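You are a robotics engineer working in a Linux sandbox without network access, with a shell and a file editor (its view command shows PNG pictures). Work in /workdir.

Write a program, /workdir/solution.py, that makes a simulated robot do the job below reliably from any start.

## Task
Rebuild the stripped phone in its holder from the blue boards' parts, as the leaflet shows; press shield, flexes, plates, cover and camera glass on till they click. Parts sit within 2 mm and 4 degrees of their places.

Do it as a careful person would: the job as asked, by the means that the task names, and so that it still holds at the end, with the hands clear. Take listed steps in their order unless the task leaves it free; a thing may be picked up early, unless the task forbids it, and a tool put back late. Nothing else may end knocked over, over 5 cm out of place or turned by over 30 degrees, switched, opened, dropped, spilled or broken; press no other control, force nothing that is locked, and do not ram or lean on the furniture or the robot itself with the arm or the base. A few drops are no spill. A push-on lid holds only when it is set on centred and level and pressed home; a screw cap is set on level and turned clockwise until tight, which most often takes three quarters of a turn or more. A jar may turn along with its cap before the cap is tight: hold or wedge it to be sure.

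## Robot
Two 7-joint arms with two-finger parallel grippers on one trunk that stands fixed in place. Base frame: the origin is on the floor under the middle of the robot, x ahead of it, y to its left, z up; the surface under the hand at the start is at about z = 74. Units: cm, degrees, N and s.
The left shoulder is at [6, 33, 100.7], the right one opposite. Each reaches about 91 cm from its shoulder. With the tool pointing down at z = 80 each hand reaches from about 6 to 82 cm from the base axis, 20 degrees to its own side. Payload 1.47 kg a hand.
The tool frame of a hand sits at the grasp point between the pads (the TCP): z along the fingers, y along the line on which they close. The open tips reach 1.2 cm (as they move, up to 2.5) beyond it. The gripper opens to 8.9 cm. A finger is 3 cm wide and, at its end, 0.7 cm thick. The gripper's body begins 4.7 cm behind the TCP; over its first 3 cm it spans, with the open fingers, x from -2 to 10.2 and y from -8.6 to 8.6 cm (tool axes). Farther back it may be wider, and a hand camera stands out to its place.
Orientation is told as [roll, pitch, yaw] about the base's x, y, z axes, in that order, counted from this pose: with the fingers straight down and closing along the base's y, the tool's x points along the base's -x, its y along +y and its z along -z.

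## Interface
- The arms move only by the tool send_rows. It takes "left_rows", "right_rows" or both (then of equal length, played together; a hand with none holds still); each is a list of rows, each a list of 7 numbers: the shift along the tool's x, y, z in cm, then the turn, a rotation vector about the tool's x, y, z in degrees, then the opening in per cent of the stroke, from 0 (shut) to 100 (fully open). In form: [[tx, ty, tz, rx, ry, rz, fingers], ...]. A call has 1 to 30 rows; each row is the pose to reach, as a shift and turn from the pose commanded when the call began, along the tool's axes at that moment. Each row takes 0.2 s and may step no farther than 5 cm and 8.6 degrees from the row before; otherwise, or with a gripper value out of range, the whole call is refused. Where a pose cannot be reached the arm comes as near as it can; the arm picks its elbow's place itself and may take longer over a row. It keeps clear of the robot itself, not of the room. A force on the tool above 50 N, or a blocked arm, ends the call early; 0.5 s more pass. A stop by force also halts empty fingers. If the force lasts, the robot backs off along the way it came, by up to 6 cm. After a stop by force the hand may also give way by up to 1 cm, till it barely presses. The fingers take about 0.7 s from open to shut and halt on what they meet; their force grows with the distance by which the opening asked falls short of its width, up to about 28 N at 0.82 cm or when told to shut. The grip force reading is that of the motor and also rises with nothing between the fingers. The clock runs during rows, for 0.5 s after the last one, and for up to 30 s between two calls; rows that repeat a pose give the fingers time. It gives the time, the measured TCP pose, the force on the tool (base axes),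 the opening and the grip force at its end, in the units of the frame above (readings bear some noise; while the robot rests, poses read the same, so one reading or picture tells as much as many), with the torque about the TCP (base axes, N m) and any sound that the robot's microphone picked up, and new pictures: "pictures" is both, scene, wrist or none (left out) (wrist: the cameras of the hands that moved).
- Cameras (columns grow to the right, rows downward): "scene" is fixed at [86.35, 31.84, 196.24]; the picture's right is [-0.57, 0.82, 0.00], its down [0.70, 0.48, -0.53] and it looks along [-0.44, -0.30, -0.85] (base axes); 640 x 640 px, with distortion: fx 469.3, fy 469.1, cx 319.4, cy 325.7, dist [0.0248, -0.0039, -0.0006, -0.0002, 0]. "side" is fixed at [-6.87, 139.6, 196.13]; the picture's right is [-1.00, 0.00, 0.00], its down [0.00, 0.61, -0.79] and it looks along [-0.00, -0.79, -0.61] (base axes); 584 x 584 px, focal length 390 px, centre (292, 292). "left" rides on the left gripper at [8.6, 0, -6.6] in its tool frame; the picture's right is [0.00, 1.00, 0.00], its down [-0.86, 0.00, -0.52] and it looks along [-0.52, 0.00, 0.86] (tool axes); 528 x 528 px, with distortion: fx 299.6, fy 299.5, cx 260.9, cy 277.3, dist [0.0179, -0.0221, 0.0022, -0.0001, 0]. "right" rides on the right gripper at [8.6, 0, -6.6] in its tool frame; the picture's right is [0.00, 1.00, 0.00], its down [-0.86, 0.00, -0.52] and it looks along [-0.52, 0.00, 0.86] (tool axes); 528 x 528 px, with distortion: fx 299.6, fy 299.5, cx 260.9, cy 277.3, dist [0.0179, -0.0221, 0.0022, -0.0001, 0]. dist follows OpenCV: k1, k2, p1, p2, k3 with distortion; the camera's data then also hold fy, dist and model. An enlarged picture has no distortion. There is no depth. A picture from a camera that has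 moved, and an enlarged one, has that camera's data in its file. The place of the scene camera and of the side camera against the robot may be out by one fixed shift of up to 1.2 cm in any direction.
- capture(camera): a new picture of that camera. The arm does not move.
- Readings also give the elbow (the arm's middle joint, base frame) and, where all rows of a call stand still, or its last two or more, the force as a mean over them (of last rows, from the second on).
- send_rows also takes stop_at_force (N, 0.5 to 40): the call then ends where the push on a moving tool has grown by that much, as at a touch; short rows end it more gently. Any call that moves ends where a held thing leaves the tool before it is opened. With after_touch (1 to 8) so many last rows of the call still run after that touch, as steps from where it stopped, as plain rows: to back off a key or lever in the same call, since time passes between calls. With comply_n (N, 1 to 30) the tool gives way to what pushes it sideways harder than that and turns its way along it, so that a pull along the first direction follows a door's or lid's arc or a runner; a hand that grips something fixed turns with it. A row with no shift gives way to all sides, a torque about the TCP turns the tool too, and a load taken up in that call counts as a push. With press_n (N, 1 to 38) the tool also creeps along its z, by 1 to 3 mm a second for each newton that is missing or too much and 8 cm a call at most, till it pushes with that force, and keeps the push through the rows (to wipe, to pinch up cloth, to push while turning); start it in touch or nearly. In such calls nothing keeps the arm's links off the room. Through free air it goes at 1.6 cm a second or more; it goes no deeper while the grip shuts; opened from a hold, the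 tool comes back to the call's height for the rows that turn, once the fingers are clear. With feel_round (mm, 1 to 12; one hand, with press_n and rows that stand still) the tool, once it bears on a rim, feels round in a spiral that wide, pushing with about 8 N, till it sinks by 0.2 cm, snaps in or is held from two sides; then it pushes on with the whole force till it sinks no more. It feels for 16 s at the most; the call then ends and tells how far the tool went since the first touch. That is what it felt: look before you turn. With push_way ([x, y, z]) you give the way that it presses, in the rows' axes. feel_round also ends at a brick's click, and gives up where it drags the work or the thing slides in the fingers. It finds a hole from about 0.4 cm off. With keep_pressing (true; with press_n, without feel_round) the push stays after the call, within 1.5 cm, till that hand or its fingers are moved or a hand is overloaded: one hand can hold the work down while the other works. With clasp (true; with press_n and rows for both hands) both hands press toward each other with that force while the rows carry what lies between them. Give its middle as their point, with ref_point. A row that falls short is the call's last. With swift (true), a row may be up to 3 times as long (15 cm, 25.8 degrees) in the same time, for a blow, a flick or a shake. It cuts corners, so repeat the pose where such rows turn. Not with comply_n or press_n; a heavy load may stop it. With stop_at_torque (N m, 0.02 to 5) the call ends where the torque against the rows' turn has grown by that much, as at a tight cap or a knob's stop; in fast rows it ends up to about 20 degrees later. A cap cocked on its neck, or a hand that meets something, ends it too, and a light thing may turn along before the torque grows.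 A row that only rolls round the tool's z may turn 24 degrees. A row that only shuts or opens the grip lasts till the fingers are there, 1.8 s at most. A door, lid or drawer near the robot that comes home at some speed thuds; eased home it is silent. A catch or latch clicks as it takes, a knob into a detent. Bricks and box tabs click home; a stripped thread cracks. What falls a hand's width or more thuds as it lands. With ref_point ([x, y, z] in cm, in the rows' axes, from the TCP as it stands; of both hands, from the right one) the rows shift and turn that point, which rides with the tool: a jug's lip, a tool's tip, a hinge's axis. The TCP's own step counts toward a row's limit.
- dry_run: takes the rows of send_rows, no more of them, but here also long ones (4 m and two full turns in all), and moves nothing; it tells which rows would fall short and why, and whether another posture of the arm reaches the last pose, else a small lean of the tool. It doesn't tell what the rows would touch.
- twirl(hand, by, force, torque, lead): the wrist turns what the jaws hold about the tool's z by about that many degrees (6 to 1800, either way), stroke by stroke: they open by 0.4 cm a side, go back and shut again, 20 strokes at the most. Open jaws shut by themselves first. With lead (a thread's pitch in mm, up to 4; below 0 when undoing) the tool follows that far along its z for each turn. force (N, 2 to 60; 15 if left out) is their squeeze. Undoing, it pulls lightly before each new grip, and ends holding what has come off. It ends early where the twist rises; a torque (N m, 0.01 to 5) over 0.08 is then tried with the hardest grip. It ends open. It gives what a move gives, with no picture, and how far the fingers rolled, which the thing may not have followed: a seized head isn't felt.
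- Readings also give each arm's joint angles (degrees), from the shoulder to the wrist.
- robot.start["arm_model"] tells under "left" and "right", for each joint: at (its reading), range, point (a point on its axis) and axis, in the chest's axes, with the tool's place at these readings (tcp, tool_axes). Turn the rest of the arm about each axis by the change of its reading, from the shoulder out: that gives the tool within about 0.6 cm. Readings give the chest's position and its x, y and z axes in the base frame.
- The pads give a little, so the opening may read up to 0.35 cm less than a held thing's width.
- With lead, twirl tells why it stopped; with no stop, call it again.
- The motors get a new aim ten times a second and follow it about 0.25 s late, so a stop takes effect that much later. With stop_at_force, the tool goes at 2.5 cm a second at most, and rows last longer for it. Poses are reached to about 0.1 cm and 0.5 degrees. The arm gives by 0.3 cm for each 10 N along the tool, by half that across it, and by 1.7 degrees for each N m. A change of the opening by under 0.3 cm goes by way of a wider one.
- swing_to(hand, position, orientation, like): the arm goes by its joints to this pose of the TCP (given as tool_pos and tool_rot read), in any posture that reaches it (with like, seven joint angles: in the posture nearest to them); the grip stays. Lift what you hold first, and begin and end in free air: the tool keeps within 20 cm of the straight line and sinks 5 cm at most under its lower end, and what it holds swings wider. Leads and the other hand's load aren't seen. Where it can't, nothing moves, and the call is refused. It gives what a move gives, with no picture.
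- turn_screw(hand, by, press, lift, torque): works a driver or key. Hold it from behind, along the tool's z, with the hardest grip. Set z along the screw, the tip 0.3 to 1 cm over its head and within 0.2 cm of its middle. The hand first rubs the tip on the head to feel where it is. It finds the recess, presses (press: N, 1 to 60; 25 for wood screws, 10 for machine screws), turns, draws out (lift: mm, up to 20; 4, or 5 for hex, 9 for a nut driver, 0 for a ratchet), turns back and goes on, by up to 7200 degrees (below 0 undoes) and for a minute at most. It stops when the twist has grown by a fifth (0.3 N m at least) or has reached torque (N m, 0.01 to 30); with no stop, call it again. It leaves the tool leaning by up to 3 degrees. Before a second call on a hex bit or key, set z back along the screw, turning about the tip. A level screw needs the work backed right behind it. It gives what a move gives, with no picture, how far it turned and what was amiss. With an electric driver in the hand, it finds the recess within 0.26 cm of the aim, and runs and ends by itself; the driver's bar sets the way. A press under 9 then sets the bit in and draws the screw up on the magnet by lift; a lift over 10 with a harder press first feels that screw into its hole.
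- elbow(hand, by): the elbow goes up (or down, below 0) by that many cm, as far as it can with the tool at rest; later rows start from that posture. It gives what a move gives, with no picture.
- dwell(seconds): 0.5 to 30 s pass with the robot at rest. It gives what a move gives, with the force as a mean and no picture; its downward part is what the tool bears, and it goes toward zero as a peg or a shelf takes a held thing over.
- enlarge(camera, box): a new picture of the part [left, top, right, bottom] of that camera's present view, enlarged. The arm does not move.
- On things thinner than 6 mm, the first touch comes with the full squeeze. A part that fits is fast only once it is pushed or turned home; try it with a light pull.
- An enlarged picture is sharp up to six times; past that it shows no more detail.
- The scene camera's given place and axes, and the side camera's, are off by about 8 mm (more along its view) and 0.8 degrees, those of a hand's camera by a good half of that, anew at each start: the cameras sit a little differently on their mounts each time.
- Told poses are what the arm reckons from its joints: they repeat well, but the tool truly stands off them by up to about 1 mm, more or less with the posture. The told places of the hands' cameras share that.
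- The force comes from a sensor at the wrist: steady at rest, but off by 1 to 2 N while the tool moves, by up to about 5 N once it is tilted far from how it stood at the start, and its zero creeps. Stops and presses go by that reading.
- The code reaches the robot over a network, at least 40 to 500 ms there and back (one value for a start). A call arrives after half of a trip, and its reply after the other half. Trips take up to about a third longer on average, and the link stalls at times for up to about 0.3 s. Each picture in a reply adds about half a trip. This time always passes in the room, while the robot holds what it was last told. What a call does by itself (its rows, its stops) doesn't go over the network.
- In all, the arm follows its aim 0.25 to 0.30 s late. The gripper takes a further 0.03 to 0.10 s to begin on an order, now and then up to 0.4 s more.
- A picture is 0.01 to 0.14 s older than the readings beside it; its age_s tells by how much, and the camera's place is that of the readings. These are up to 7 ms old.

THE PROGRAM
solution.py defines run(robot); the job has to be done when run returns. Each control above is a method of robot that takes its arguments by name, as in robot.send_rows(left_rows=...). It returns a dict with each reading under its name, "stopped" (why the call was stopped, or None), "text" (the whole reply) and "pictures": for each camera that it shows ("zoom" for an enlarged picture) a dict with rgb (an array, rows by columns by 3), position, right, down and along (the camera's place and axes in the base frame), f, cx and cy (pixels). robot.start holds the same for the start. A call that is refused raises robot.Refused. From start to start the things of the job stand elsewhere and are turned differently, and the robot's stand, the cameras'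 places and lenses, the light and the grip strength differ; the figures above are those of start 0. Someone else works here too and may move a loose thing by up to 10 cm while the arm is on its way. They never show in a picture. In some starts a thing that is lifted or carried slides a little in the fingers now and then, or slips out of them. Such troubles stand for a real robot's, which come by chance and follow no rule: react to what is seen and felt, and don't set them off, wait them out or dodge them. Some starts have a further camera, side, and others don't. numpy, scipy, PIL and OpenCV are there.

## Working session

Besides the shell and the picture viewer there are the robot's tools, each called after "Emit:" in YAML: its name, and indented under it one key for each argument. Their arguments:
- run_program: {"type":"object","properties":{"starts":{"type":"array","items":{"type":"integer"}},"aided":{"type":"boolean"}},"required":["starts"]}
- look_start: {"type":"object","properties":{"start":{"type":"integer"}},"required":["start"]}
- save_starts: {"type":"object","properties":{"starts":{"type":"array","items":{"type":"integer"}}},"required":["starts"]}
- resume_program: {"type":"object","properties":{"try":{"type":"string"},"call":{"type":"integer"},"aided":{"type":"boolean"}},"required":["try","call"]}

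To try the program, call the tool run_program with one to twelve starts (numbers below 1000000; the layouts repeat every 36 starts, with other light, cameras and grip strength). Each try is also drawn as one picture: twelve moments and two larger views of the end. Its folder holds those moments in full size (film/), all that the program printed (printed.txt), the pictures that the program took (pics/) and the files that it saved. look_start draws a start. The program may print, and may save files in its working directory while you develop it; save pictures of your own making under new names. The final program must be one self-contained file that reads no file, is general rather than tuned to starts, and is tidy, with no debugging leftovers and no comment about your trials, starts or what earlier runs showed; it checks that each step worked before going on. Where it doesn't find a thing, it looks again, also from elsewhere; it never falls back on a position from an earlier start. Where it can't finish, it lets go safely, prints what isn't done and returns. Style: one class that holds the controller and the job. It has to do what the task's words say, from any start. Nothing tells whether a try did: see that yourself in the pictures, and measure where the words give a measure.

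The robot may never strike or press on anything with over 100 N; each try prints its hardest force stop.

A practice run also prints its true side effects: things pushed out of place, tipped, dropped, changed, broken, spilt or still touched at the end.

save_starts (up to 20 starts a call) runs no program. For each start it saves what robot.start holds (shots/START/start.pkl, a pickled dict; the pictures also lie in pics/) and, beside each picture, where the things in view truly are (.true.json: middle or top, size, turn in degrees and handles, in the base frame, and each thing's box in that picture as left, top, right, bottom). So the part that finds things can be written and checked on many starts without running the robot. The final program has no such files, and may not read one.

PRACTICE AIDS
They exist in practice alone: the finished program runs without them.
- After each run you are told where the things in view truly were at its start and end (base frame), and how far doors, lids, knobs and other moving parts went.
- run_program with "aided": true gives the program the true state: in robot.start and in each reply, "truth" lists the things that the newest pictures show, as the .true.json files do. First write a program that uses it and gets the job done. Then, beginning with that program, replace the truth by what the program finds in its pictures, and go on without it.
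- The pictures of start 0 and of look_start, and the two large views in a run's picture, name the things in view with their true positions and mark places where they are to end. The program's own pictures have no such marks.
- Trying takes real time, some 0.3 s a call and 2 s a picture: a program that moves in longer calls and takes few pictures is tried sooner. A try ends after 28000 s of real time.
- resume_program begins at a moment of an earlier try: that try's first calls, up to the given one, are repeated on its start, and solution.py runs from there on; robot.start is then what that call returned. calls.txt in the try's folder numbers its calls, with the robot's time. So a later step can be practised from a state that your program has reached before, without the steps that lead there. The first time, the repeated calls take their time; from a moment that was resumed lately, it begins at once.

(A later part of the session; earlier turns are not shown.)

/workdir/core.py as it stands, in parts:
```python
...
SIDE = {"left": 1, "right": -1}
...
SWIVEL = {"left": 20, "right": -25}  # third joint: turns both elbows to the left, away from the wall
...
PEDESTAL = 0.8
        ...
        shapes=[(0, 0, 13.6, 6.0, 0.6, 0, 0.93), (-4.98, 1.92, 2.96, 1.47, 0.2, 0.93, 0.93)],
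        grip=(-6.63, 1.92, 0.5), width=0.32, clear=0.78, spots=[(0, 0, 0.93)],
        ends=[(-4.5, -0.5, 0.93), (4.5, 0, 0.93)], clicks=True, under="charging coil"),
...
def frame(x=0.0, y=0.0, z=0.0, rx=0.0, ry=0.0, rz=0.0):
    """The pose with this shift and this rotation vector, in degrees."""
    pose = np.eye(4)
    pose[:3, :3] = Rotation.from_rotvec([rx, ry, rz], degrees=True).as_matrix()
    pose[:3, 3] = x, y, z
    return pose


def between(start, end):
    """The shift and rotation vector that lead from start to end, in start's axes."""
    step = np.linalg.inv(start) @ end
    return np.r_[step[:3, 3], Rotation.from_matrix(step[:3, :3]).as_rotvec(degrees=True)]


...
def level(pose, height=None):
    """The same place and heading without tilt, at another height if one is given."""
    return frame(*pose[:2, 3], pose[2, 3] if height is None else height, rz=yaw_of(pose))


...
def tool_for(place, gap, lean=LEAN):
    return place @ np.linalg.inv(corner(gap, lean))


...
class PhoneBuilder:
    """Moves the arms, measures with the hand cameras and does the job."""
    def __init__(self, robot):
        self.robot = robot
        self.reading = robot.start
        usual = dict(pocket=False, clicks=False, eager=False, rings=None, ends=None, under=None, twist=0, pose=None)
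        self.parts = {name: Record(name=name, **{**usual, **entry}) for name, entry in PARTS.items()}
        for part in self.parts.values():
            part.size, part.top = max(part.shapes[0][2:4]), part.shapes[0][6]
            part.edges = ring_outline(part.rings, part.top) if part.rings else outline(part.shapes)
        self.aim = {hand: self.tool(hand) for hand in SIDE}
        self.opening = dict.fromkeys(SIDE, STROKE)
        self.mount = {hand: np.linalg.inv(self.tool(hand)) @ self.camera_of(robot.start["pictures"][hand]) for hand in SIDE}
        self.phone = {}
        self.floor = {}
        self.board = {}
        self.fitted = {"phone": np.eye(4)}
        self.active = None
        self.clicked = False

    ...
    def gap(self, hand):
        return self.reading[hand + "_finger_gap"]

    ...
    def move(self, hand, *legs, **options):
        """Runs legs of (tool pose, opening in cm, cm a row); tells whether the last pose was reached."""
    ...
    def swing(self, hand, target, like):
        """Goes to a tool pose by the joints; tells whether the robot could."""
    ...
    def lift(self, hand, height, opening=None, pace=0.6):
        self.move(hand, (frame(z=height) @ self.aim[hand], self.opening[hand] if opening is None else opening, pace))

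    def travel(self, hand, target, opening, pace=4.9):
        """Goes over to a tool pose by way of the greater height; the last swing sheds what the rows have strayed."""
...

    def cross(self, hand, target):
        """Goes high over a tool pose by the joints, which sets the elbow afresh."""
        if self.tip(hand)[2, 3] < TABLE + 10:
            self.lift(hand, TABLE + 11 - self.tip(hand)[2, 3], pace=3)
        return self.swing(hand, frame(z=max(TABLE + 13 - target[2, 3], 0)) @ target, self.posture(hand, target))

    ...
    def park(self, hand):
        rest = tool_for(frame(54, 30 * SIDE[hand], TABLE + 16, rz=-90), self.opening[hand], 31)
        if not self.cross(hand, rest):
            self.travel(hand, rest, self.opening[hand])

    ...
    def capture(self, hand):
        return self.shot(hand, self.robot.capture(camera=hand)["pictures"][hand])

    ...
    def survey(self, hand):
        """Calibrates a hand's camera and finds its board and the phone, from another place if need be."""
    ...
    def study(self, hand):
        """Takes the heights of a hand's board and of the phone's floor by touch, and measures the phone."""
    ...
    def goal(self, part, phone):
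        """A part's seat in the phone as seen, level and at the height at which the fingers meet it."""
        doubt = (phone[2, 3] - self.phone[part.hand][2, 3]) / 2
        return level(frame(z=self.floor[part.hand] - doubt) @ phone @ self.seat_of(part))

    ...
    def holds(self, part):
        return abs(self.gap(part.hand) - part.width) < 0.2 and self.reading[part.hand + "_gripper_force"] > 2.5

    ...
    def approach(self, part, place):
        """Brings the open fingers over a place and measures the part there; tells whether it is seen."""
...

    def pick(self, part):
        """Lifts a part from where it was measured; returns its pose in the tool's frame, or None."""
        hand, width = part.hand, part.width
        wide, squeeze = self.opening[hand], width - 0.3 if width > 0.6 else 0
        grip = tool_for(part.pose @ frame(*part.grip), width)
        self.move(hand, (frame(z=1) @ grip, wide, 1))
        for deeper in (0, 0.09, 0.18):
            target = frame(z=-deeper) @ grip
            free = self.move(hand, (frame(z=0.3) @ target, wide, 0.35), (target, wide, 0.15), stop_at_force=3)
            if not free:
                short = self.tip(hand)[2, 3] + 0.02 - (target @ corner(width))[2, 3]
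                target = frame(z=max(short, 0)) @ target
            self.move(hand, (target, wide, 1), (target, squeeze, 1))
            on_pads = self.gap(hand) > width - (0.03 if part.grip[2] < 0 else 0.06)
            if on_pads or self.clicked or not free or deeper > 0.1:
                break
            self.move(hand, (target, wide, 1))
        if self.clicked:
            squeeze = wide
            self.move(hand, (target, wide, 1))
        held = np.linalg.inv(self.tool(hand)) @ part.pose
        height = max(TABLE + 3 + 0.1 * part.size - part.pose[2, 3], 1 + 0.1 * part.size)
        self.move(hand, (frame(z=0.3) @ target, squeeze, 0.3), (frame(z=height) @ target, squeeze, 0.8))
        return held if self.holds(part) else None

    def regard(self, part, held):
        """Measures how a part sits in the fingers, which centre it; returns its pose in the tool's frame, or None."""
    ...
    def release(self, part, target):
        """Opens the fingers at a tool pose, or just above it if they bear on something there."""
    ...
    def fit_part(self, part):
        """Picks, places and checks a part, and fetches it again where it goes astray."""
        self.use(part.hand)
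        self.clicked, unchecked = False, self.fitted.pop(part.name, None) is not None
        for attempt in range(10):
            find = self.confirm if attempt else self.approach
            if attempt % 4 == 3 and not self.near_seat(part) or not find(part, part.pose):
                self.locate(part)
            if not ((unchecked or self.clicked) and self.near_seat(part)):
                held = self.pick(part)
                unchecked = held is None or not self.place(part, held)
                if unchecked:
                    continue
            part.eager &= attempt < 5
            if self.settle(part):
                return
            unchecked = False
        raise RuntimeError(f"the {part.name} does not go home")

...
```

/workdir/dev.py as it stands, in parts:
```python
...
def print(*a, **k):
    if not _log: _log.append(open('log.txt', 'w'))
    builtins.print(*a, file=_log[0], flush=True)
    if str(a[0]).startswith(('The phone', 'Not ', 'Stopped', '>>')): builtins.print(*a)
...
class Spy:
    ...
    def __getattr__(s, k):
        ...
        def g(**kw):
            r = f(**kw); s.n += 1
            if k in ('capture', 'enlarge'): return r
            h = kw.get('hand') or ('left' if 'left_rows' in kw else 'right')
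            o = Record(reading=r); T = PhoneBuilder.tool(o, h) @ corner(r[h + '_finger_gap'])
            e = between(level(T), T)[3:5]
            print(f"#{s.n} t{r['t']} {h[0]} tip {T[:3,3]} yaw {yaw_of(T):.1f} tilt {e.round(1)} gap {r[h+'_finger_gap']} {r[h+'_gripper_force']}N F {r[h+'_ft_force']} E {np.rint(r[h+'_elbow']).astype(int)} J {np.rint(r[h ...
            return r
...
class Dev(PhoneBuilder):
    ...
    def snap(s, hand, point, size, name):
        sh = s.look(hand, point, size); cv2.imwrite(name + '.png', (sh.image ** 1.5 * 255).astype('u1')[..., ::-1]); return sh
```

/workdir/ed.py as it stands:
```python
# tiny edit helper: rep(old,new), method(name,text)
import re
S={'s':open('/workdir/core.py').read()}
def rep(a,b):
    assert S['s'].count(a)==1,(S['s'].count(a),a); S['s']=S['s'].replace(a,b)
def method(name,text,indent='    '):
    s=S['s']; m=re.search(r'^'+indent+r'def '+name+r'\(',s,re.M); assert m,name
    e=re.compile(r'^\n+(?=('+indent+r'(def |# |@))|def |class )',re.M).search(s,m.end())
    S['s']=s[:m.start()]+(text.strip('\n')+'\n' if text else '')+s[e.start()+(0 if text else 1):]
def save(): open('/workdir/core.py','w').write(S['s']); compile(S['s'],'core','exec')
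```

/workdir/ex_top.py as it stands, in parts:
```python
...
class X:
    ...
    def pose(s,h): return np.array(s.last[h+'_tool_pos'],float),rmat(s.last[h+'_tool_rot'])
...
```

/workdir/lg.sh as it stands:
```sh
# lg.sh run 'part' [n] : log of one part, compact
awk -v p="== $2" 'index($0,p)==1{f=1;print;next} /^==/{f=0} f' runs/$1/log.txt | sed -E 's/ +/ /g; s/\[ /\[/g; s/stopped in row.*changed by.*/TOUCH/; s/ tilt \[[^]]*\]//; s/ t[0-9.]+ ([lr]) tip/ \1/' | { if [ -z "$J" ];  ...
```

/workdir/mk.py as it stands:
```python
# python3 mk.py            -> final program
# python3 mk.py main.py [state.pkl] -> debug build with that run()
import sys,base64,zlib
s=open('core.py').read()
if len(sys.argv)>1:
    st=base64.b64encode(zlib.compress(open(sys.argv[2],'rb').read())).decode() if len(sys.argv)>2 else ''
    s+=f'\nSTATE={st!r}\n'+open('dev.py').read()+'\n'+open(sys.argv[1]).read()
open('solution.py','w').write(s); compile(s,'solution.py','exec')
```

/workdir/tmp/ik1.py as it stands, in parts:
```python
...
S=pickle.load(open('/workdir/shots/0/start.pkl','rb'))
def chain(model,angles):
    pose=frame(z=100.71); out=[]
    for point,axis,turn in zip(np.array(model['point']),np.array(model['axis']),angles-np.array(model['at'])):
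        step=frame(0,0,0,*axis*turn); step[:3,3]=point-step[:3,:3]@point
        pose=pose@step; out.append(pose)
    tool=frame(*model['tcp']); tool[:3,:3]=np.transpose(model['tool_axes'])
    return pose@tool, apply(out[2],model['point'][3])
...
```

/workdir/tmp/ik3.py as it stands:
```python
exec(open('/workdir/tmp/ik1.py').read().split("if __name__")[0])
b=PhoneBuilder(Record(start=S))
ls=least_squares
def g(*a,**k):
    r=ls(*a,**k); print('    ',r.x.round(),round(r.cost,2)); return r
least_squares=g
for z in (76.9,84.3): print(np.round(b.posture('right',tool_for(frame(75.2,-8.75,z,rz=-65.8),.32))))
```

```bash
cd /workdir && J=1 W=330 ./lg.sh 024_start61 'back cover' | grep -v "fit f" | head -20; tail -8 runs/024_start61/calls.txt | cut -c1-400; python3 tmp/ik3.py
```

```text
== back cover: state 463 t=629.2
#464 r [68.008 6.705 84.935] yaw -89.8 gap 0.0 12.5N F [-1.8, 1.1, 1.3] E [21 -16 120] J [54 41 -23 91 -42 19 77] 
#465 r [75.205 -8.757 84.271] yaw -65.8 gap 0.0 11.7N F [-2.1, 0.7, 1.5] E [29 -20 114] J [37 56 -46 72 -97 -36 117] 
#466 r [75.224 -8.745 76.924] yaw -65.9 gap 1.0 0.0N F [-1.4, 0.8, 1.7] E [30 -21 112] J [33 59 -37 79 -83 -30 98] 
#467 r [75.202 -8.771 76.854] yaw -65.8 gap 1.0 0.0N F [-1.7, 1.1, 1.0] E [30 -21 113] J [32 58 -35 79 -84 -29 97] 
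#469 r [75.104 -8.835 76.754] yaw -65.9 gap 1.0 0.1N F [-1.3, 1.1, 1.5] E [31 -21 113] J [32 58 -35 80 -83 -28 96] 
#470 r [75.062 -8.771 75.774] yaw -65.8 gap 1.0 0.1N F [-1.5, 1.0, 1.2] E [31 -21 112] J [32 59 -34 81 -79 -28 92] 
#471 r [75.05 -8.792 75.819] yaw -65.8 gap 0.32 18.3N F [-1.3, 0.9, 1.1] E [31 -21 112] J [32 59 -34 81 -79 -28 92] 
#472 r [75.08 -8.792 78.889] yaw -65.8 gap 0.32 17.7N F [-1.3, 1.0, 1.1] E [30 -21 114] J [33 56 -36 78 -90 -29 103] 
GRIP back cover [-6.682 1.932 0.507]
#473 r [73.245 3.061 78.822] yaw -77.6 gap 0.32 18.5N F [-1.7, 1.2, 1.1] E [28 -13 103] J [52 86 -89 43 -90 -47 176] right hand out of reach, approached as far as the arm can: row 5 (row 5: joint 7 at its end (1 is at the shoulder); short by 1.5 cm and 2.0 degrees)
#474 r [73.125 2.981 81.382] yaw -77.6 gap 0.32 18.3N F [-1.6, 1.1, 1.1] E [28 -14 104] J [51 84 -90 41 -92 -49 176] right hand out of reach, approached as far as the arm can: row 2 (row 2: joint 7 at its end (1 is at the shoulder); short by 1.6 cm and 0.0 degrees)
Stopped: the right hand does not get to the seat of the back cover
#475 r [73.115 2.981 76.952] yaw -77.6 gap 0.32 18.6N F [-1.5, 0.4, 0.9] E [28 -13 102] J [53 87 -87 46 -90 -45 173] TOUCH
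#476 r [73.123 3.028 76.963] yaw -77.7 gap 0.8 0.1N F [-1.6, 0.9, 1.2] E [28 -13 102] J [53 87 -87 46 -90 -45 173] 
#477 r [73.071 2.864 83.335] yaw -77.6 gap 0.8 0.0N F [-1.7, 0.7, 1.3] E [28 -14 105] J [51 82 -90 41 -93 -50 176] right hand out of reach, approached as far as the arm can: row 3 (row 3: joint 7 at its end (1 is at the shoulder); short by 1.7 cm and 0.0 degrees)
#478 r [53.926 -30.011 89.985] yaw -90.1 gap 0.8 0.1N F [-1.0, 0.7, 0.6] E [6 -36 130] J [30 -11 -29 147 -25 12 23] 
Not fitted: back cover, camera glass
471 639.8 s send_rows
472 641.5 s send_rows
473 643.5 s send_rows
474 644.6 s send_rows
475 648.0 s send_rows
476 649.5 s send_rows
477 650.9 s send_rows
478 654.9 s swing_to
     [ 40.  50. -20.  88. 101.   9. -88.] 1.03
     [  0. 129. -32. -54.  23.  55.   2.] 3.37
     [ 26.  54. -24.  81. -87. -23.  92.] 0.99
     [ 26.  54. -24.  81. -87. -23.  92.] 0.99
[ 26.  54. -24.  81. -87. -23.  92.]
     [ 40.  41. -19.  94.  78.   9. -69.] 0.66
     [ 40.  41. -19.  94.  78.   9. -69.] 0.66
     [ 40.  41. -19.  94.  78.   9. -69.] 0.66
     [  30.   52.  -31.   70. -113.  -30.  124.] 1.22
[ 40.  41. -19.  94.  78.   9. -69.]
```

```bash
cd /workdir && cat tmp/ik1.py tmp/ik2.py; for r in runs/024_*; do echo $r; grep -E "^#" $r/log.txt | sed -E 's/.* ([lr]) tip.*J \[([^]]*)\].*/\1 \2/' | awk '{h=$1; for(i=2;i<=8;i++){k=h i; if(!(k in mn)||$i<mn[k])mn[k]=$i; if(!(k in mx)||$i>mx[k])mx[k]=$i}} END{for(j=0;j<2;j++){h=j?"r":"l"; s=h; for(i=2;i<=8;i++) s=s" J"(i-1)"["mn[h i]","mx[h i]"]"; print s}}'; done
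```

```text
exec(open('/workdir/off.py').read())
from scipy.optimize import least_squares
import time
S=pickle.load(open('/workdir/shots/0/start.pkl','rb'))
def chain(model,angles):
    pose=frame(z=100.71); out=[]
    for point,axis,turn in zip(np.array(model['point']),np.array(model['axis']),angles-np.array(model['at'])):
        step=frame(0,0,0,*axis*turn); step[:3,3]=point-step[:3,:3]@point
        pose=pose@step; out.append(pose)
    tool=frame(*model['tcp']); tool[:3,:3]=np.transpose(model['tool_axes'])
    return pose@tool, apply(out[2],model['point'][3])
def ik(h,T,j3,j6):
    m=S['arm_model'][h]
    s=least_squares(lambda f:between(chain(m,np.insert(f,2,j3))[0],T),[20,20,110,0,j6,0])
    q=(np.insert(s.x,2,j3)+180)%360-180
    return q,chain(m,q)[1],s.cost
if __name__=='__main__':
  for h,Ps in (('right',[(50,-12,-66),(50,-12,-117),(55,-33,-66),(55,-33,-117),(64,-20,-90),(64,-20,-66),(84,-8,-90),(84,-25,-66),(75,-30,-117),(67,4,-90),(77,17,-90),(70,-8,-90)]),
             ('left',[(50,30,-79),(50,30,-97),(58,22,-90),(84,25,-80),(84,15,-97),(67,16,-90),(77,-7,-90),(67,-7,-90)])):
    for x,y,yaw in Ps:
        T=tool_for(frame(x,y,84,rz=yaw),2)
        s=f'{h[0]} {x} {y} {yaw}: '
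        for j3 in ((-10,-30,-50) if h=='right' else (-10,0,20)):
            t=time.time(); r=[ik(h,T,j3,j6) for j6 in (30,-30)]; q,e,c=min(r,key=lambda r:abs(r[0][4])+1e3*r[2])
            s+=f' | J{np.rint(q).astype(int).tolist()} E{np.rint(e).astype(int).tolist()} {c:.0f}'.replace(',','')
        print(s, round(time.time()-t,2))
exec(open('/workdir/tmp/ik1.py').read().split("if __name__")[0])
b=PhoneBuilder(Record(start=S)); rng=np.random.default_rng(0); t=time.time()
for h in SIDE:
    J=[]
    for i in range(200):
        x,y,yaw=rng.uniform(48,86),SIDE[h]*rng.uniform(8,38),rng.uniform(-118,-64) if h=='right' else rng.uniform(-98,-78)
        if i%3==0: x,y,yaw=rng.uniform(64,80),rng.uniform(-8,18),-90
        T=tool_for(frame(x,y,77,rz=yaw),2); q=np.array(b.posture(h,T)); P,e=chain(S['arm_model'][h],q); err=abs(between(P,T)).max(); J.append([*q,*e,err])
        if abs(q[4])>110 or err>.3 or (h=='right' and e[1]<-36): print('  ',h,round(x),round(y),round(yaw),q.round(),e.round(),round(err,2))
    J=np.array(J); print(h,J.min(0).round(1),J.max(0).round(1),time.time()-t)
runs/024_start37
l J1[-15,69] J2[-10,48] J3[-46,26] J4[97,148] J5[-104,103] J6[-43,25] J7[-86,114]
r J1[-4,85] J2[-16,78] J3[-65,19] J4[21,156] J5[-92,34] J6[-16,132] J7[-156,176]
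runs/024_start42
l J1[-25,79] J2[-10,60] J3[-56,33] J4[95,150] J5[-104,107] J6[-44,24] J7[-87,114]
r J1[2,78] J2[-11,70] J3[-51,1] J4[61,150] J5[-70,27] J6[-43,24] J7[12,87]
runs/024_start59
l J1[-19,69] J2[-10,65] J3[-52,34] J4[65,148] J5[-108,112] J6[-40,38] J7[-107,99]
r J1[23,82] J2[-11,73] J3[-56,27] J4[47,148] J5[-94,112] J6[-49,28] J7[-111,134]
runs/024_start60
l J1[-15,71] J2[-10,74] J3[-56,29] J4[39,148] J5[-81,113] J6[-50,31] J7[-117,94]
r J1[15,86] J2[-11,73] J3[-62,3] J4[20,154] J5[-101,68] J6[-31,130] J7[-21,149]
runs/024_start61
l J1[-17,67] J2[-23,59] J3[-44,29] J4[70,170] J5[-114,108] J6[-50,36] J7[-95,144]
r J1[-11,78] J2[-11,87] J3[-90,-4] J4[41,149] J5[-97,25] J6[-50,25] J7[16,176]
runs/024_start63
l J1[-15,33] J2[-10,63] J3[-10,30] J4[59,148] J5[-100,106] J6[-48,38] J7[-102,115]
r J1[4,75] J2[-10,62] J3[-48,-11] J4[88,155] J5[-81,27] J6[-47,24] J7[-1,112]
```

```bash
cd /workdir && python3 - <<'E'
s=open('dev.py').read()
s=s.replace("            r = f(**kw); s.n += 1\n","""            try: r = f(**kw)
            except s.Refused as e:
                print('REFUSED', k, str(e)[:300]); raise
            if k == 'dry_run':
                s.n += 1; print(f'#{s.n} DRY', {a: (b if a != 'text' else b[:400]) for a, b in r.items() if a in ('text', 'stopped')}); return r
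            s.n += 1
""")
open('dev.py','w').write(s)
E
cat > m1.py <<'E'
def run(robot):
    b=Dev(robot); part=b.parts['back cover']; h='right'
    over=tool_for(level(part.pose@frame(*part.grip), 78.9), .32)
    hover=tool_for(level(b.goal(part,b.phone[h])@frame(*part.grip),77.4),.32)
    for like in ([26,54,-24,81,-87,-23,92],[40,50,-20,88,101,9,-88]):
        b.lift(h,8,pace=3)
        print('>>', b.swing(h,frame(z=8)@over,like))
        b.travel(h,over,1)
        for n in (1,5):
            way=between(b.aim[h],hover)
            r=b.robot.dry_run(right_rows=[[*(way*k/n).tolist(),10] for k in range(1,n+1)])
            print('>>',list(r.keys()), r['text'][:600])
        print('>>', b.travel(h,hover,1,3), b.reading['right_joint angles'])
        print('>>', b.cross(h,hover))
        b.park(h)
E
python3 mk.py m1.py runs/024_start61/state_463.pkl
```

```text
(no output)
```

Emit:
resume_program:
  try: "024_start61"
  call: 463

```text
start 61: the program ran to its end; ended at 662 s after 21 calls; force stops 0; side effects: none; picture: runs/025_start61/film.png
truly, at the start (base frame, cm): green main board middle [57.8, 29.2, 75.5], turned -82.0 degrees; blue dock board middle [55.2, -17.9, 75.5], turned -66.0 degrees; ear speaker middle [50.2, 29.4, 75.5], turned -82.0 degrees; front camera middle [50.8, 25.2, 75.6], turned -82.0 degrees; main camera middle [51.4, 21.1, 75.7], turned -82.0 degrees; wide camera middle [55.2, 21.6, 75.7], turned -82.0 degrees; speaker box middle [57.4, -22.8, 75.6], turned -66.0 degrees; coin motor middle [59.2, -26.8, 75.5], turned -66.0 degrees; headphone jack middle [60.9, -30.5, 75.6], turned -66.0 degrees; slim battery middle [61.3, -16.7, 75.5], turned -66.0 degrees; charging coil middle [64.8, -26.3, 75.4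], turned -66.0 degrees; chip shield middle [59.4, 23.4, 75.3], turned -82.0 degrees; long flex middle [66.9, -15.4, 75.2], turned -66.0 degrees; battery flex middle [69.6, -24.8, 75.2], turned -66.0 degrees; board cover plate middle [64.9, 29.4, 75.4], turned -82.0 degrees; dock cover plate middle [66.6, 23.7, 75.4], turned -82.0 degrees
truly, at the end (base frame, cm): green main board middle [68.7, 12.3, 75.8], turned -91.0 degrees; blue dock board middle [69.5, 3.2, 75.9], turned -91.0 degrees; ear speaker middle [69.3, 14.5, 75.9], turned -90.0 degrees; front camera middle [67.5, 14.5, 75.9], turned -90.0 degrees; main camera middle [71.4, 14.2, 76.0], turned -90.0 degrees; wide camera middle [71.4, 12.8, 76.0], turned -90.0 degrees; speaker box middle [67.5, 3.2, 75.9], turned -90.0 degrees; coin motor middle [71.6, 3.9, 75.9], turned -89.0 degrees; slim battery middle [69.2, 7.7, 75.9], turned -90.0 degrees; charging coil middle [68.1, 6.8, 76.2], turned -90.0 degrees; chip shield middle [68.7, 12.8, 76.0], turned -90.0 degrees; long flex middle [69.8, 7.7, 76.0], turned -89.0 degrees; battery flex middle [67.6, 10.5, 76.0], turned -90.0 degrees; board cover plate middle [68.7, 12.9, 76.4], turned -90.0 degrees; dock cover plate middle [69.5, 3.2, 76.4], turned -90.0 degrees; purple back cover middle [76.1, -15.7, 75.8], turned -66.0 degrees
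>> True
>> ['stopped', 'text', 'right hand would fall short', 'pictures'] right hand would fall short: row 1 (row 1: joint 7 at its end (1 is at the shoulder); short by 12.6 cm and 13.0 degrees; another posture of the arm reaches the last pose)
>> ['stopped', 'text', 'right hand would fall short', 'pictures'] right hand would fall short: row 3, 4, 5 (row 3: joint 7 at its end (1 is at the shoulder); short by 2.7 cm and 3.0 degrees; another posture of the arm reaches the last pose)
>> False [51.1, 85.9, -88.7, 41.5, -91.2, -47.1, 176.3]
>> True
>> True
>> ['stopped', 'text', 'every row is in reach', 'pictures'] every row is in reach
>> ['stopped', 'text', 'every row is in reach', 'pictures'] every row is in reach
>> True [72.4, 84.2, -64.9, 58.6, 46.3, 31.2, 34.7]
>> True
```

```bash
cd /workdir && cp core.py core_v5.py && python3 - <<'E'
exec(open('ed.py').read())
method('posture','''
    def posture(self, hand, target, way):
        """Joint angles for a tool pose, with the elbow up and the wrist turned little; way: the sign of its bend, or 0."""
        model = self.robot.start["arm_model"][hand]
        chest, tool = frame(*self.reading["chest position"]), frame(*model["tcp"])
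        chest[:3, :3], tool[:3, :3] = np.transpose(self.reading["chest axes"]), np.transpose(model["tool_axes"])

        def error(angles):
            pose = chest
            for point, axis, turn in zip(np.array(model["point"]), np.array(model["axis"]), angles - model["at"]):
                pose = pose @ frame(*point, *(axis * turn)) @ frame(*-point)
            wishes = np.array([0.02 * angles[1], 0.04 * (angles[2] - SWIVEL[hand]), 0.01 * angles[4]])
            return np.r_[between(pose @ tool, target), wishes]

        limits = np.array(model["range"], float)
        if way:
            limits[5, int(way < 0)] = 0
        answers = [least_squares(error, [20, 30, SWIVEL[hand], 110, twist, bend, -twist], bounds=limits.T, max_nfev=60)
                   for twist in (60, -60) for bend in (30, -30) if bend * way >= 0]
        return min(answers, key=lambda answer: answer.cost).x.tolist()
''')
rep('def cross(self, hand, target):','def cross(self, hand, target, way=0):')
rep('self.posture(hand, target))','self.posture(hand, target, way))')
rep('''    def pick(self, part):''','''    def free_wrist(self, part):
        """Bends the wrist the other way if the arm, as it stands over a part, could not carry it to its seat."""
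        hand, here = part.hand, self.aim[part.hand]
        there = level(self.goal(part, self.phone[hand]), 0) @ np.linalg.inv(level(part.pose, 0)) @ here
        if "short" in self.robot.dry_run(**{hand + "_rows": [[*between(here, there).tolist(), 50]]})["text"]:
            self.cross(hand, here, -self.reading[hand + "_joint angles"][5])
            self.travel(hand, here, self.opening[hand])
            self.approach(part, part.pose)

    def pick(self, part):''')
rep('''                held = self.pick(part)
''','''                self.free_wrist(part)
                held = self.pick(part)
''')
rep('width - 0.3 if width > 0.6 else 0','width - part.pinch')
rep('twist=0, pose=None)','twist=0, pinch=0.3, pose=None)')
rep('width=0.32, clear=0.78,','width=0.32, pinch=0.32, clear=0.78,')
rep('''            if on_pads or self.clicked or not free or deeper > 0.1:''','''            if on_pads or self.clicked or not free or deeper > 0.1 or not self.holds(part):''')
save()
E
cat > tmp/ik4.py <<'E'
exec(open('/workdir/tmp/ik1.py').read().split("if __name__")[0])
print(S['arm_model']['right']['range'])
b=PhoneBuilder(Record(start=S)); rng=np.random.default_rng(0); t=time.time()
for way in (0,1,-1): print(np.round(b.posture('right',tool_for(frame(75.2,-8.75,77,rz=-65.8),.32),way)))
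for h in SIDE:
  for way in (0,1,-1):
    J=[]
    for i in range(60):
        x,y,yaw=rng.uniform(48,86),SIDE[h]*rng.uniform(8,38),rng.uniform(-118,-64) if h=='right' else rng.uniform(-98,-78)
        if i%3==0: x,y,yaw=rng.uniform(64,80),rng.uniform(-8,18),-90
        T=tool_for(frame(x,y,77,rz=yaw),2); q=np.array(b.posture(h,T,way)); P,e=chain(S['arm_model'][h],q); err=abs(between(P,T)).max(); J.append([*q,*e,err])
    J=np.array(J); print(h,way,J.min(0).round(1),J.max(0).round(1),round(time.time()-t))
E
python3 tmp/ik4.py
```

```text
[[-175.0, 175.0], [-116.0, 118.0], [-175.0, 175.0], [-3.0, 181.0], [-175.0, 175.0], [-95.0, 178.0], [-175.0, 175.0]]
[ 40.  50. -20.  88. 100.   9. -88.]
[ 40.  50. -20.  88. 100.   9. -88.]
[ 14.  49.  -2.  95. -49. -13.  41.]
left 0 [ -26.5   23.1   10.4   47.8 -102.4  -47.   -69.2   21.2   18.8  105.2    0. ] [ 26.3  71.4  19.3 156.   78.4  34.4 116.2  34.   40.1 125.7   0.1] 8
left 1 [ -29.1    3.1   12.1   58.3 -166.2    0.  -171.8   12.7   20.3  108.3    0. ] [ 23.8  65.4  27.3 151.  162.4  31.8 163.1  34.2  41.4 129.7   0.1] 11
left -1 [ -22.1   21.7  -34.9   29.   -50.   -49.9 -116.2   20.4   12.2  101.4    0. ] [ 54.4  79.9  30.2 160.  108.2  -0.   51.5  33.1  37.8 126.1   2.2] 14
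right 0 [ -2.5  20.6 -34.4  23.9 -65.  -50.4 -94.4  14.2 -34.8  98.1   0. ] [ 71.9  86.   -4.6 165.5 102.4  38.1 102.3  33.  -11.4 126.4   1.9] 22
right 1 [   8.6    5.4  -33.8   56.  -164.6    0.  -158.1   13.2  -31.8  106.7    0. ] [ 60.2  69.2 -12.8 147.6 163.2  28.3 175.   32.8 -10.7 129.4   0.1] 26
right -1 [  -1.    20.2  -47.8   26.2  -94.4  -51.7 -115.2   14.6  -35.8  100.6    0. ] [ 71.5  80.   10.3 167.  147.1  -0.   99.5  33.9  -8.9 126.6   5.5] 30
```

```bash
cd /workdir && cat > m2.py <<'E'
def run(robot):
    b=Dev(robot); h='right'; part=b.parts['coin motor']; TAG[0]='motor'
    b.survey(h); b.active=h; b.study(h); b.save('studied')
    def tr(tag):
        r=b.robot.capture(camera=h)
        for t in r.get('truth') or []:
            if 'motor' in t['name']: print('TR',tag,t.get('centre'),t.get('tilt')); return t
    out=[]
    V=[(-0.08,0.3),(-0.08,0.18),(0.06,0.18),(0.06,0.3)]
    for k in range(8):
        d,p=V[k%4]; part.grip=(0,0,d); part.pinch=p
        if not b.approach(part,part.pose): out.append('unseen'); break
        held=b.pick(part)
        if held is None: out.append(f'{d}/{p} lost at pick'); break
        g,f=b.gap(h),b.reading['right_gripper_force']
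        a=b.aim[h]
        ok=b.move(h,(frame(6,6,0)@a@frame(rz=6),b.opening[h],3),(a,b.opening[h],3))
        if not ok: out.append(f'{d}/{p} lost in carry'); break
        t=tr('held'); b.snap(h,(b.tool(h)@held)[:3,3],3,f'held{k}')
        h2=b.regard(part,held)
        e=between(b.tool(h)@held,b.tool(h)@h2)
        out.append(f'{d}/{p} g{g} F{f} tilt{t and t.get("tilt")} dv{e[1]:.2f}')
        home=level(b.board[h]@frame(*part.home,PEDESTAL))
        b.release(part,frame(z=0.03)@home@np.linalg.inv(h2)); part.pose=home
    print('>>',' | '.join(out))
    part.grip=(0,0,-0.08); part.pinch=0.2
    try: b.fit_part(part); print('>> fitted')
    except RuntimeError as e: print('>>',e)
E
python3 mk.py m2.py
```

```text
(no output)
```

Emit:
run_program:
  starts: [60,37,59,27,2,5]
  aided: true

```text
start 60: the program ran to its end; ended at 167 s after 150 calls; force stops 0; side effects: none; picture: runs/026_start60/film.png
truly, at the start (base frame, cm): green main board middle [67.3, 21.6, 75.5], turned -87.0 degrees; blue dock board middle [61.5, -14.1, 75.5], turned -104.0 degrees; ear speaker middle [59.7, 22.4, 75.5], turned -87.0 degrees; front camera middle [59.9, 18.2, 75.6], turned -87.0 degrees; main camera middle [60.1, 14.0, 75.7], turned -87.0 degrees; wide camera middle [64.0, 14.2, 75.7], turned -87.0 degrees; speaker box middle [60.2, -19.3, 75.6], turned -104.0 degrees; coin motor middle [59.1, -23.6, 75.5], turned -104.0 degrees; headphone jack middle [58.1, -27.5, 75.6], turned -104.0 degrees; slim battery middle [66.9, -16.9, 75.5], turned -104.0 degrees; charging coil middle [63.8, -26.6, 75.4], turned -104.0 degrees; chip shield middle [68.4, 15.6, 75.3], turned -87.0 degrees; long flex middle [72.2, -19.4, 75.2], turned -104.0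 degrees; battery flex middle [68.5, -28.4, 75.2], turned -104.0 degrees; board cover plate middle [74.3, 21.1, 75.4], turned -87.0 degrees; dock cover plate middle [75.6, 15.4, 75.4], turned -87.0 degrees
truly, at the end (base frame, cm): green main board middle [67.3, 21.6, 75.5], turned -87.0 degrees; ear speaker middle [59.7, 22.4, 75.5], turned -87.0 degrees; front camera middle [59.9, 18.2, 75.6], turned -87.0 degrees; main camera middle [60.1, 14.0, 75.7], turned -87.0 degrees; wide camera middle [64.0, 14.2, 75.7], turned -87.0 degrees; coin motor middle [76.6, -6.1, 75.9], turned -105.0 degrees; slim battery middle [66.9, -16.9, 75.5], turned -104.0 degrees; charging coil middle [63.8, -26.6, 75.4], turned -104.0 degrees; chip shield middle [68.4, 15.6, 75.3], turned -87.0 degrees; long flex middle [72.2, -19.4, 75.2], turned -104.0 degrees; board cover plate middle [74.3, 21.1, 75.4], turned -87.0 degrees; dock cover plate middle [75.6, 15.4, 75.4], turned -87.0 degrees; purple back cover middle [79.2, -25.3, 75.8], turned -104.0 degrees; camera glass middle [81.9, 19.3, 75.5], turned -87.0 degrees; stripped phone middle [74.5, -1.5, 75.9], turned -90.0 degrees; large blue parts board middle [71.0, -23.3, 75.0], turned -104.0 degrees
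>> -0.08/0.3 g1.0 F7.4 tilt4 dv-0.01 | -0.08/0.18 g1.0 F15.7 tilt2 dv0.01 | 0.06/0.18 g1.0 F4.4 tilt1 dv0.03 | 0.06/0.3 g1.0 F7.3 tilt0 dv0.00 | -0.08/0.3 g1.03 F8.3 tilt6 dv-0.01 | -0.08/0.18 g1.0 F16.1 tilt1 dv0.02 | 0.06/0.18 g1.0 F4.4 tilt1 dv-0.02 | 0.06/0.3 g1.0 F8.2 tilt0 dv-0.01
>> fitted

start 37: the program ran to its end; ended at 191 s after 144 calls; force stops 0; side effects: none; picture: runs/026_start37/film.png
truly, at the start (base frame, cm): green main board middle [66.5, 30.6, 75.5], turned -85.0 degrees; blue dock board middle [58.2, -6.2, 75.5], turned -116.0 degrees; ear speaker middle [58.9, 31.2, 75.5], turned -85.0 degrees; front camera middle [59.3, 27.0, 75.6], turned -85.0 degrees; main camera middle [59.6, 22.8, 75.7], turned -85.0 degrees; wide camera middle [63.5, 23.1, 75.7], turned -85.0 degrees; speaker box middle [55.8, -11.1, 75.6], turned -116.0 degrees; coin motor middle [53.8, -15.0, 75.5], turned -116.0 degrees; headphone jack middle [52.1, -18.6, 75.6], turned -116.0 degrees; slim battery middle [63.0, -10.1, 75.5], turned -116.0 degrees; charging coil middle [57.8, -19.0, 75.4], turned -116.0 degrees; chip shield middle [67.8, 24.7, 75.3], turned -85.0 degrees; long flex middle [67.5, -13.8, 75.2], turned -116.0 degrees; battery flex middle [62.0, -21.7, 75.2], turned -116.0 degrees; board cover plate middle [73.6, 30.3, 75.4], turned -85.0 degrees; dock cover plate middle [75.0, 24.6, 75.4], turned -85.0 degrees
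truly, at the end (base frame, cm): green main board middle [66.5, 30.6, 75.5], turned -85.0 degrees; blue dock board middle [58.2, -6.2, 75.5], turned -116.0 degrees; ear speaker middle [58.9, 31.2, 75.5], turned -85.0 degrees; front camera middle [59.3, 27.0, 75.6], turned -85.0 degrees; main camera middle [59.6, 22.8, 75.7], turned -85.0 degrees; wide camera middle [63.5, 23.1, 75.7], turned -85.0 degrees; speaker box middle [55.8, -11.1, 75.6], turned -116.0 degrees; coin motor middle [71.6, 3.8, 75.9], turned -75.0 degrees; headphone jack middle [52.1, -18.6, 75.6], turned -116.0 degrees; slim battery middle [63.0, -10.1, 75.5], turned -116.0 degrees; charging coil middle [57.8, -19.0, 75.4], turned -116.0 degrees; chip shield middle [67.8, 24.7, 75.3], turned -85.0 degrees; long flex middle [67.5, -13.8, 75.2], turned -116.0 degrees; battery flex middle [62.0, -21.7, 75.2], turned -116.0 degrees; board cover plate middle [73.6, 30.3, 75.4], turned -85.0 degrees; dock cover plate middle [75.0, 24.6, 75.4], turned -85.0 degrees
>> -0.08/0.3 g1.01 F6.9 tilt4 dv0.02 | -0.08/0.18 g1.01 F13.3 tilt1 dv-0.01 | 0.06/0.18 g1.01 F3.2 tilt1 dv-0.00 | 0.06/0.3 g1.01 F4.8 tilt1 dv-0.01 | -0.08/0.3 g1.01 F5.7 tilt3 dv-0.01 | -0.08/0.18 g1.01 F13.0 tilt1 dv0.00 | 0.06/0.18 g1.01 F3.6 tilt2 dv-0.01 | 0.06/0.3 g1.01 F4.9 tilt1 dv0.01
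>> fitted

start 59: the program ran to its end; ended at 218 s after 150 calls; force stops 0; side effects: none; picture: runs/026_start59/film.png
truly, at the start (base frame, cm): green main board middle [69.3, 26.8, 75.5], turned -89.0 degrees; blue dock board middle [57.5, -8.9, 75.5], turned -103.0 degrees; ear speaker middle [61.8, 27.9, 75.5], turned -89.0 degrees; front camera middle [61.9, 23.7, 75.6], turned -89.0 degrees; main camera middle [61.9, 19.5, 75.7], turned -89.0 degrees; wide camera middle [65.8, 19.6, 75.7], turned -89.0 degrees; speaker box middle [56.2, -14.2, 75.6], turned -103.0 degrees; coin motor middle [55.2, -18.4, 75.5], turned -103.0 degrees; headphone jack middle [54.3, -22.3, 75.6], turned -103.0 degrees; slim battery middle [63.0, -11.6, 75.5], turned -103.0 degrees; charging coil middle [60.0, -21.4, 75.4], turned -103.0 degrees; chip shield middle [70.2, 20.9, 75.3], turned -89.0 degrees; long flex middle [68.3, -14.1, 75.2], turned -103.0 degrees; battery flex middle [64.7, -23.1, 75.2], turned -103.0 degrees; board cover plate middle [76.3, 26.1, 75.4], turned -89.0 degrees; dock cover plate middle [77.4, 20.4, 75.4], turned -89.0 degrees
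truly, at the end (base frame, cm): green main board middle [69.3, 26.8, 75.5], turned -89.0 degrees; blue dock board middle [57.5, -8.9, 75.5], turned -103.0 degrees; ear speaker middle [61.8, 27.9, 75.5], turned -89.0 degrees; speaker box middle [56.2, -14.2, 75.6], turned -103.0 degrees; coin motor middle [76.5, -1.1, 75.9], turned -105.0 degrees; slim battery middle [63.0, -11.6, 75.5], turned -103.0 degrees; charging coil middle [60.0, -21.4, 75.4], turned -103.0 degrees; long flex middle [68.3, -14.1, 75.2], turned -103.0 degrees; board cover plate middle [76.3, 26.1, 75.4], turned -89.0 degrees; dock cover plate middle [77.4, 20.4, 75.4], turned -89.0 degrees; purple back cover middle [75.3, -19.9, 75.8], turned -103.0 degrees; camera glass middle [83.9, 24.0, 75.5], turned -89.0 degrees; stripped phone middle [74.5, 3.5, 75.9], turned -90.0 degrees; large blue parts board middle [67.1, -18.0, 75.0], turned -103.0 degrees; leaflet middle [101.6, 1.7, 87.3], turned -91.0 degrees; small blue parts board middle [73.4, 23.9, 74.6], turned -89.0 degrees
>> -0.08/0.3 g1.01 F17.7 tilt4 dv-0.01 | -0.08/0.18 g1.01 F4.5 tilt4 dv-0.01 | 0.06/0.18 g1.01 F5.7 tilt5 dv0.00 | 0.06/0.3 g1.01 F6.0 tilt0 dv0.00 | -0.08/0.3 g1.01 F7.4 tilt3 dv-0.01 | -0.08/0.18 g1.01 F15.3 tilt2 dv-0.02 | 0.06/0.18 g1.01 F3.8 tilt2 dv0.01 | 0.06/0.3 g0.97 F8.0 tilt0 dv0.00
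>> fitted

start 27: the program ran to its end; ended at 160 s after 144 calls; force stops 0; side effects: none; picture: runs/026_start27/film.png
truly, at the start (base frame, cm): green main board middle [61.9, 18.4, 75.5], turned -80.0 degrees; blue dock board middle [55.4, -22.2, 75.5], turned -86.0 degrees; ear speaker middle [54.3, 18.3, 75.5], turned -80.0 degrees; front camera middle [55.1, 14.1, 75.6], turned -80.0 degrees; main camera middle [55.8, 10.0, 75.7], turned -80.0 degrees; wide camera middle [59.7, 10.7, 75.7], turned -80.0 degrees; speaker box middle [55.8, -27.6, 75.6], turned -86.0 degrees; coin motor middle [56.1, -32.0, 75.5], turned -86.0 degrees; headphone jack middle [56.4, -36.0, 75.6], turned -86.0 degrees; slim battery middle [61.5, -23.2, 75.5], turned -86.0 degrees; charging coil middle [61.5, -33.4, 75.4], turned -86.0 degrees; chip shield middle [63.8, 12.6, 75.3], turned -80.0 degrees; long flex middle [67.2, -24.0, 75.2], turned -86.0 degrees; battery flex middle [66.5, -33.6, 75.2], turned -86.0 degrees; board cover plate middle [69.0, 18.9, 75.4], turned -80.0 degrees; dock cover plate middle [71.0, 13.3, 75.4], turned -80.0 degrees
truly, at the end (base frame, cm): green main board middle [61.9, 18.4, 75.5], turned -80.0 degrees; blue dock board middle [55.4, -22.2, 75.5], turned -86.0 degrees; ear speaker middle [54.3, 18.3, 75.5], turned -80.0 degrees; front camera middle [55.1, 14.1, 75.6], turned -80.0 degrees; main camera middle [55.8, 10.0, 75.7], turned -80.0 degrees; wide camera middle [59.7, 10.7, 75.7], turned -80.0 degrees; speaker box middle [55.8, -27.6, 75.6], turned -86.0 degrees; coin motor middle [71.6, -6.1, 75.9], turned -104.0 degrees; slim battery middle [61.5, -23.2, 75.5], turned -86.0 degrees; charging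 coil middle [61.5, -33.4, 75.4], turned -86.0 degrees; chip shield middle [63.8, 12.6, 75.3], turned -80.0 degrees; long flex middle [67.2, -24.0, 75.2], turned -86.0 degrees; battery flex middle [66.5, -33.6, 75.2], turned -86.0 degrees; board cover plate middle [69.0, 18.9, 75.4], turned -80.0 degrees; dock cover plate middle [71.0, 13.3, 75.4], turned -80.0 degrees; purple back cover middle [75.7, -27.4, 75.8], turned -86.0 degrees
>> -0.08/0.3 g1.0 F13.0 tilt5 dv-0.03 | -0.08/0.18 g1.0 F13.1 tilt1 dv-0.01 | 0.06/0.18 g1.0 F13.8 tilt2 dv-0.00 | 0.06/0.3 g1.0 F14.6 tilt0 dv-0.00 | -0.08/0.3 g1.0 F12.7 tilt2 dv0.00 | -0.08/0.18 g1.0 F13.0 tilt2 dv0.04 | 0.06/0.18 g1.0 F13.7 tilt1 dv-0.02 | 0.06/0.3 g1.0 F14.8 tilt1 dv0.01
>> fitted

start 2: the program ran to its end; ended at 156 s after 144 calls; force stops 0; side effects: none; picture: runs/026_start2/film.png
truly, at the start (base frame, cm): green main board middle [64.6, 31.4, 75.5], turned -89.0 degrees; blue dock board middle [59.8, -10.6, 75.5], turned -83.0 degrees; ear speaker middle [57.1, 32.5, 75.5], turned -89.0 degrees; front camera middle [57.1, 28.3, 75.6], turned -89.0 degrees; main camera middle [57.2, 24.1, 75.7], turned -89.0 degrees; wide camera middle [61.1, 24.1, 75.7], turned -89.0 degrees; speaker box middle [60.5, -16.0, 75.6], turned -83.0 degrees; coin motor middle [61.0, -20.4, 75.5], turned -83.0 degrees; headphone jack middle [61.5, -24.3, 75.6], turned -83.0 degrees; slim battery middle [65.9, -11.3, 75.5], turned -83.0 degrees; charging coil middle [66.5, -21.5, 75.4], turned -83.0 degrees; chip shield middle [65.5, 25.4, 75.3], turned -89.0 degrees; long flex middle [71.7, -11.8, 75.2], turned -83.0 degrees; battery flex middle [71.5, -21.5, 75.2], turned -83.0 degrees; board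 cover plate middle [71.6, 30.7, 75.4], turned -89.0 degrees; dock cover plate middle [72.7, 24.9, 75.4], turned -89.0 degrees
truly, at the end (base frame, cm): green main board middle [64.6, 31.4, 75.5], turned -89.0 degrees; blue dock board middle [59.8, -10.6, 75.5], turned -83.0 degrees; ear speaker middle [57.1, 32.5, 75.5], turned -89.0 degrees; front camera middle [57.1, 28.3, 75.6], turned -89.0 degrees; main camera middle [57.2, 24.1, 75.7], turned -89.0 degrees; wide camera middle [61.1, 24.1, 75.7], turned -89.0 degrees; speaker box middle [60.5, -16.0, 75.6], turned -83.0 degrees; coin motor middle [76.6, 3.9, 75.9], turned -95.0 degrees; headphone jack middle [61.5, -24.3, 75.6], turned -83.0 degrees; slim battery middle [65.9, -11.3, 75.5], turned -83.0 degrees; charging coil middle [66.5, -21.5, 75.4], turned -83.0 degrees; chip shield middle [65.5, 25.4, 75.3], turned -89.0 degrees; long flex middle [71.7, -11.8, 75.2], turned -83.0 degrees; battery flex middle [71.5, -21.5, 75.2], turned -83.0 degrees; board cover plate middle [71.6, 30.7, 75.4], turned -89.0 degrees; dock cover plate middle [72.7, 24.9, 75.4], turned -89.0 degrees
>> -0.08/0.3 g1.01 F9.0 tilt4 dv0.00 | -0.08/0.18 g1.01 F13.0 tilt1 dv-0.00 | 0.06/0.18 g1.01 F3.0 tilt0 dv0.02 | 0.06/0.3 g1.01 F13.8 tilt1 dv0.00 | -0.08/0.3 g1.01 F13.2 tilt4 dv-0.00 | -0.08/0.18 g1.01 F13.3 tilt2 dv-0.01 | 0.06/0.18 g1.01 F3.7 tilt1 dv-0.02 | 0.06/0.3 g1.01 F12.8 tilt0 dv-0.01
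>> fitted

start 5: the program ran to its end; ended at 210 s after 164 calls; force stops 0; side effects: none; picture: runs/026_start5/film.png
truly, at the start (base frame, cm): green main board middle [61.0, 29.2, 75.5], turned -84.0 degrees; blue dock board middle [47.4, -10.6, 75.5], turned -89.0 degrees; ear speaker middle [53.4, 29.5, 75.5], turned -84.0 degrees; front camera middle [53.9, 25.4, 75.6], turned -84.0 degrees; main camera middle [54.4, 21.2, 75.7], turned -84.0 degrees; wide camera middle [58.3, 21.6, 75.7], turned -84.0 degrees; speaker box middle [47.5, -16.0, 75.6], turned -89.0 degrees; coin motor middle [47.6, -20.4, 75.5], turned -89.0 degrees; headphone jack middle [47.7, -24.4, 75.6], turned -89.0 degrees; slim battery middle [53.5, -11.9, 75.5], turned -89.0 degrees; charging coil middle [52.9, -22.1, 75.4], turned -89.0 degrees; chip shield middle [62.5, 23.3, 75.3], turned -84.0 degrees; long flex middle [59.2, -13.0, 75.2], turned -89.0 degrees; battery flex middle [58.0, -22.6, 75.2], turned -89.0 degrees; board cover plate middle [68.1, 29.2, 75.4], turned -84.0 degrees; dock cover plate middle [69.7, 23.5, 75.4], turned -84.0 degrees
truly, at the end (base frame, cm): green main board middle [61.0, 29.2, 75.5], turned -84.0 degrees; blue dock board middle [47.4, -10.6, 75.5], turned -89.0 degrees; ear speaker middle [53.4, 29.5, 75.5], turned -84.0 degrees; front camera middle [53.9, 25.4, 75.6], turned -84.0 degrees; main camera middle [54.4, 21.2, 75.7], turned -84.0 degrees; wide camera middle [58.3, 21.6, 75.7], turned -84.0 degrees; speaker box middle [47.5, -16.0, 75.6], turned -89.0 degrees; coin motor middle [71.6, 4.0, 75.9], turned -130.0 degrees; headphone jack middle [47.7, -24.4, 75.6], turned -89.0 degrees; slim battery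 middle [53.5, -11.9, 75.5], turned -89.0 degrees; charging coil middle [52.9, -22.1, 75.4], turned -89.0 degrees; chip shield middle [62.5, 23.3, 75.3], turned -84.0 degrees; long flex middle [59.2, -13.0, 75.2], turned -89.0 degrees; battery flex middle [58.0, -22.6, 75.2], turned -89.0 degrees; board cover plate middle [68.1, 29.2, 75.4], turned -84.0 degrees; dock cover plate middle [69.7, 23.5, 75.4], turned -84.0 degrees
>> -0.08/0.3 g0.99 F6.5 tilt4 dv0.01 | -0.08/0.18 g0.99 F12.9 tilt0 dv0.03 | 0.06/0.18 g0.99 F4.1 tilt3 dv0.00 | 0.06/0.3 g0.99 F5.8 tilt1 dv0.03 | -0.08/0.3 g0.99 F6.3 tilt6 dv0.04 | -0.08/0.18 g0.99 F14.0 tilt1 dv0.02 | 0.06/0.18 g0.99 F4.0 tilt0 dv-0.01 | 0.06/0.3 g0.99 F5.1 tilt1 dv-0.01
>> fitted
```

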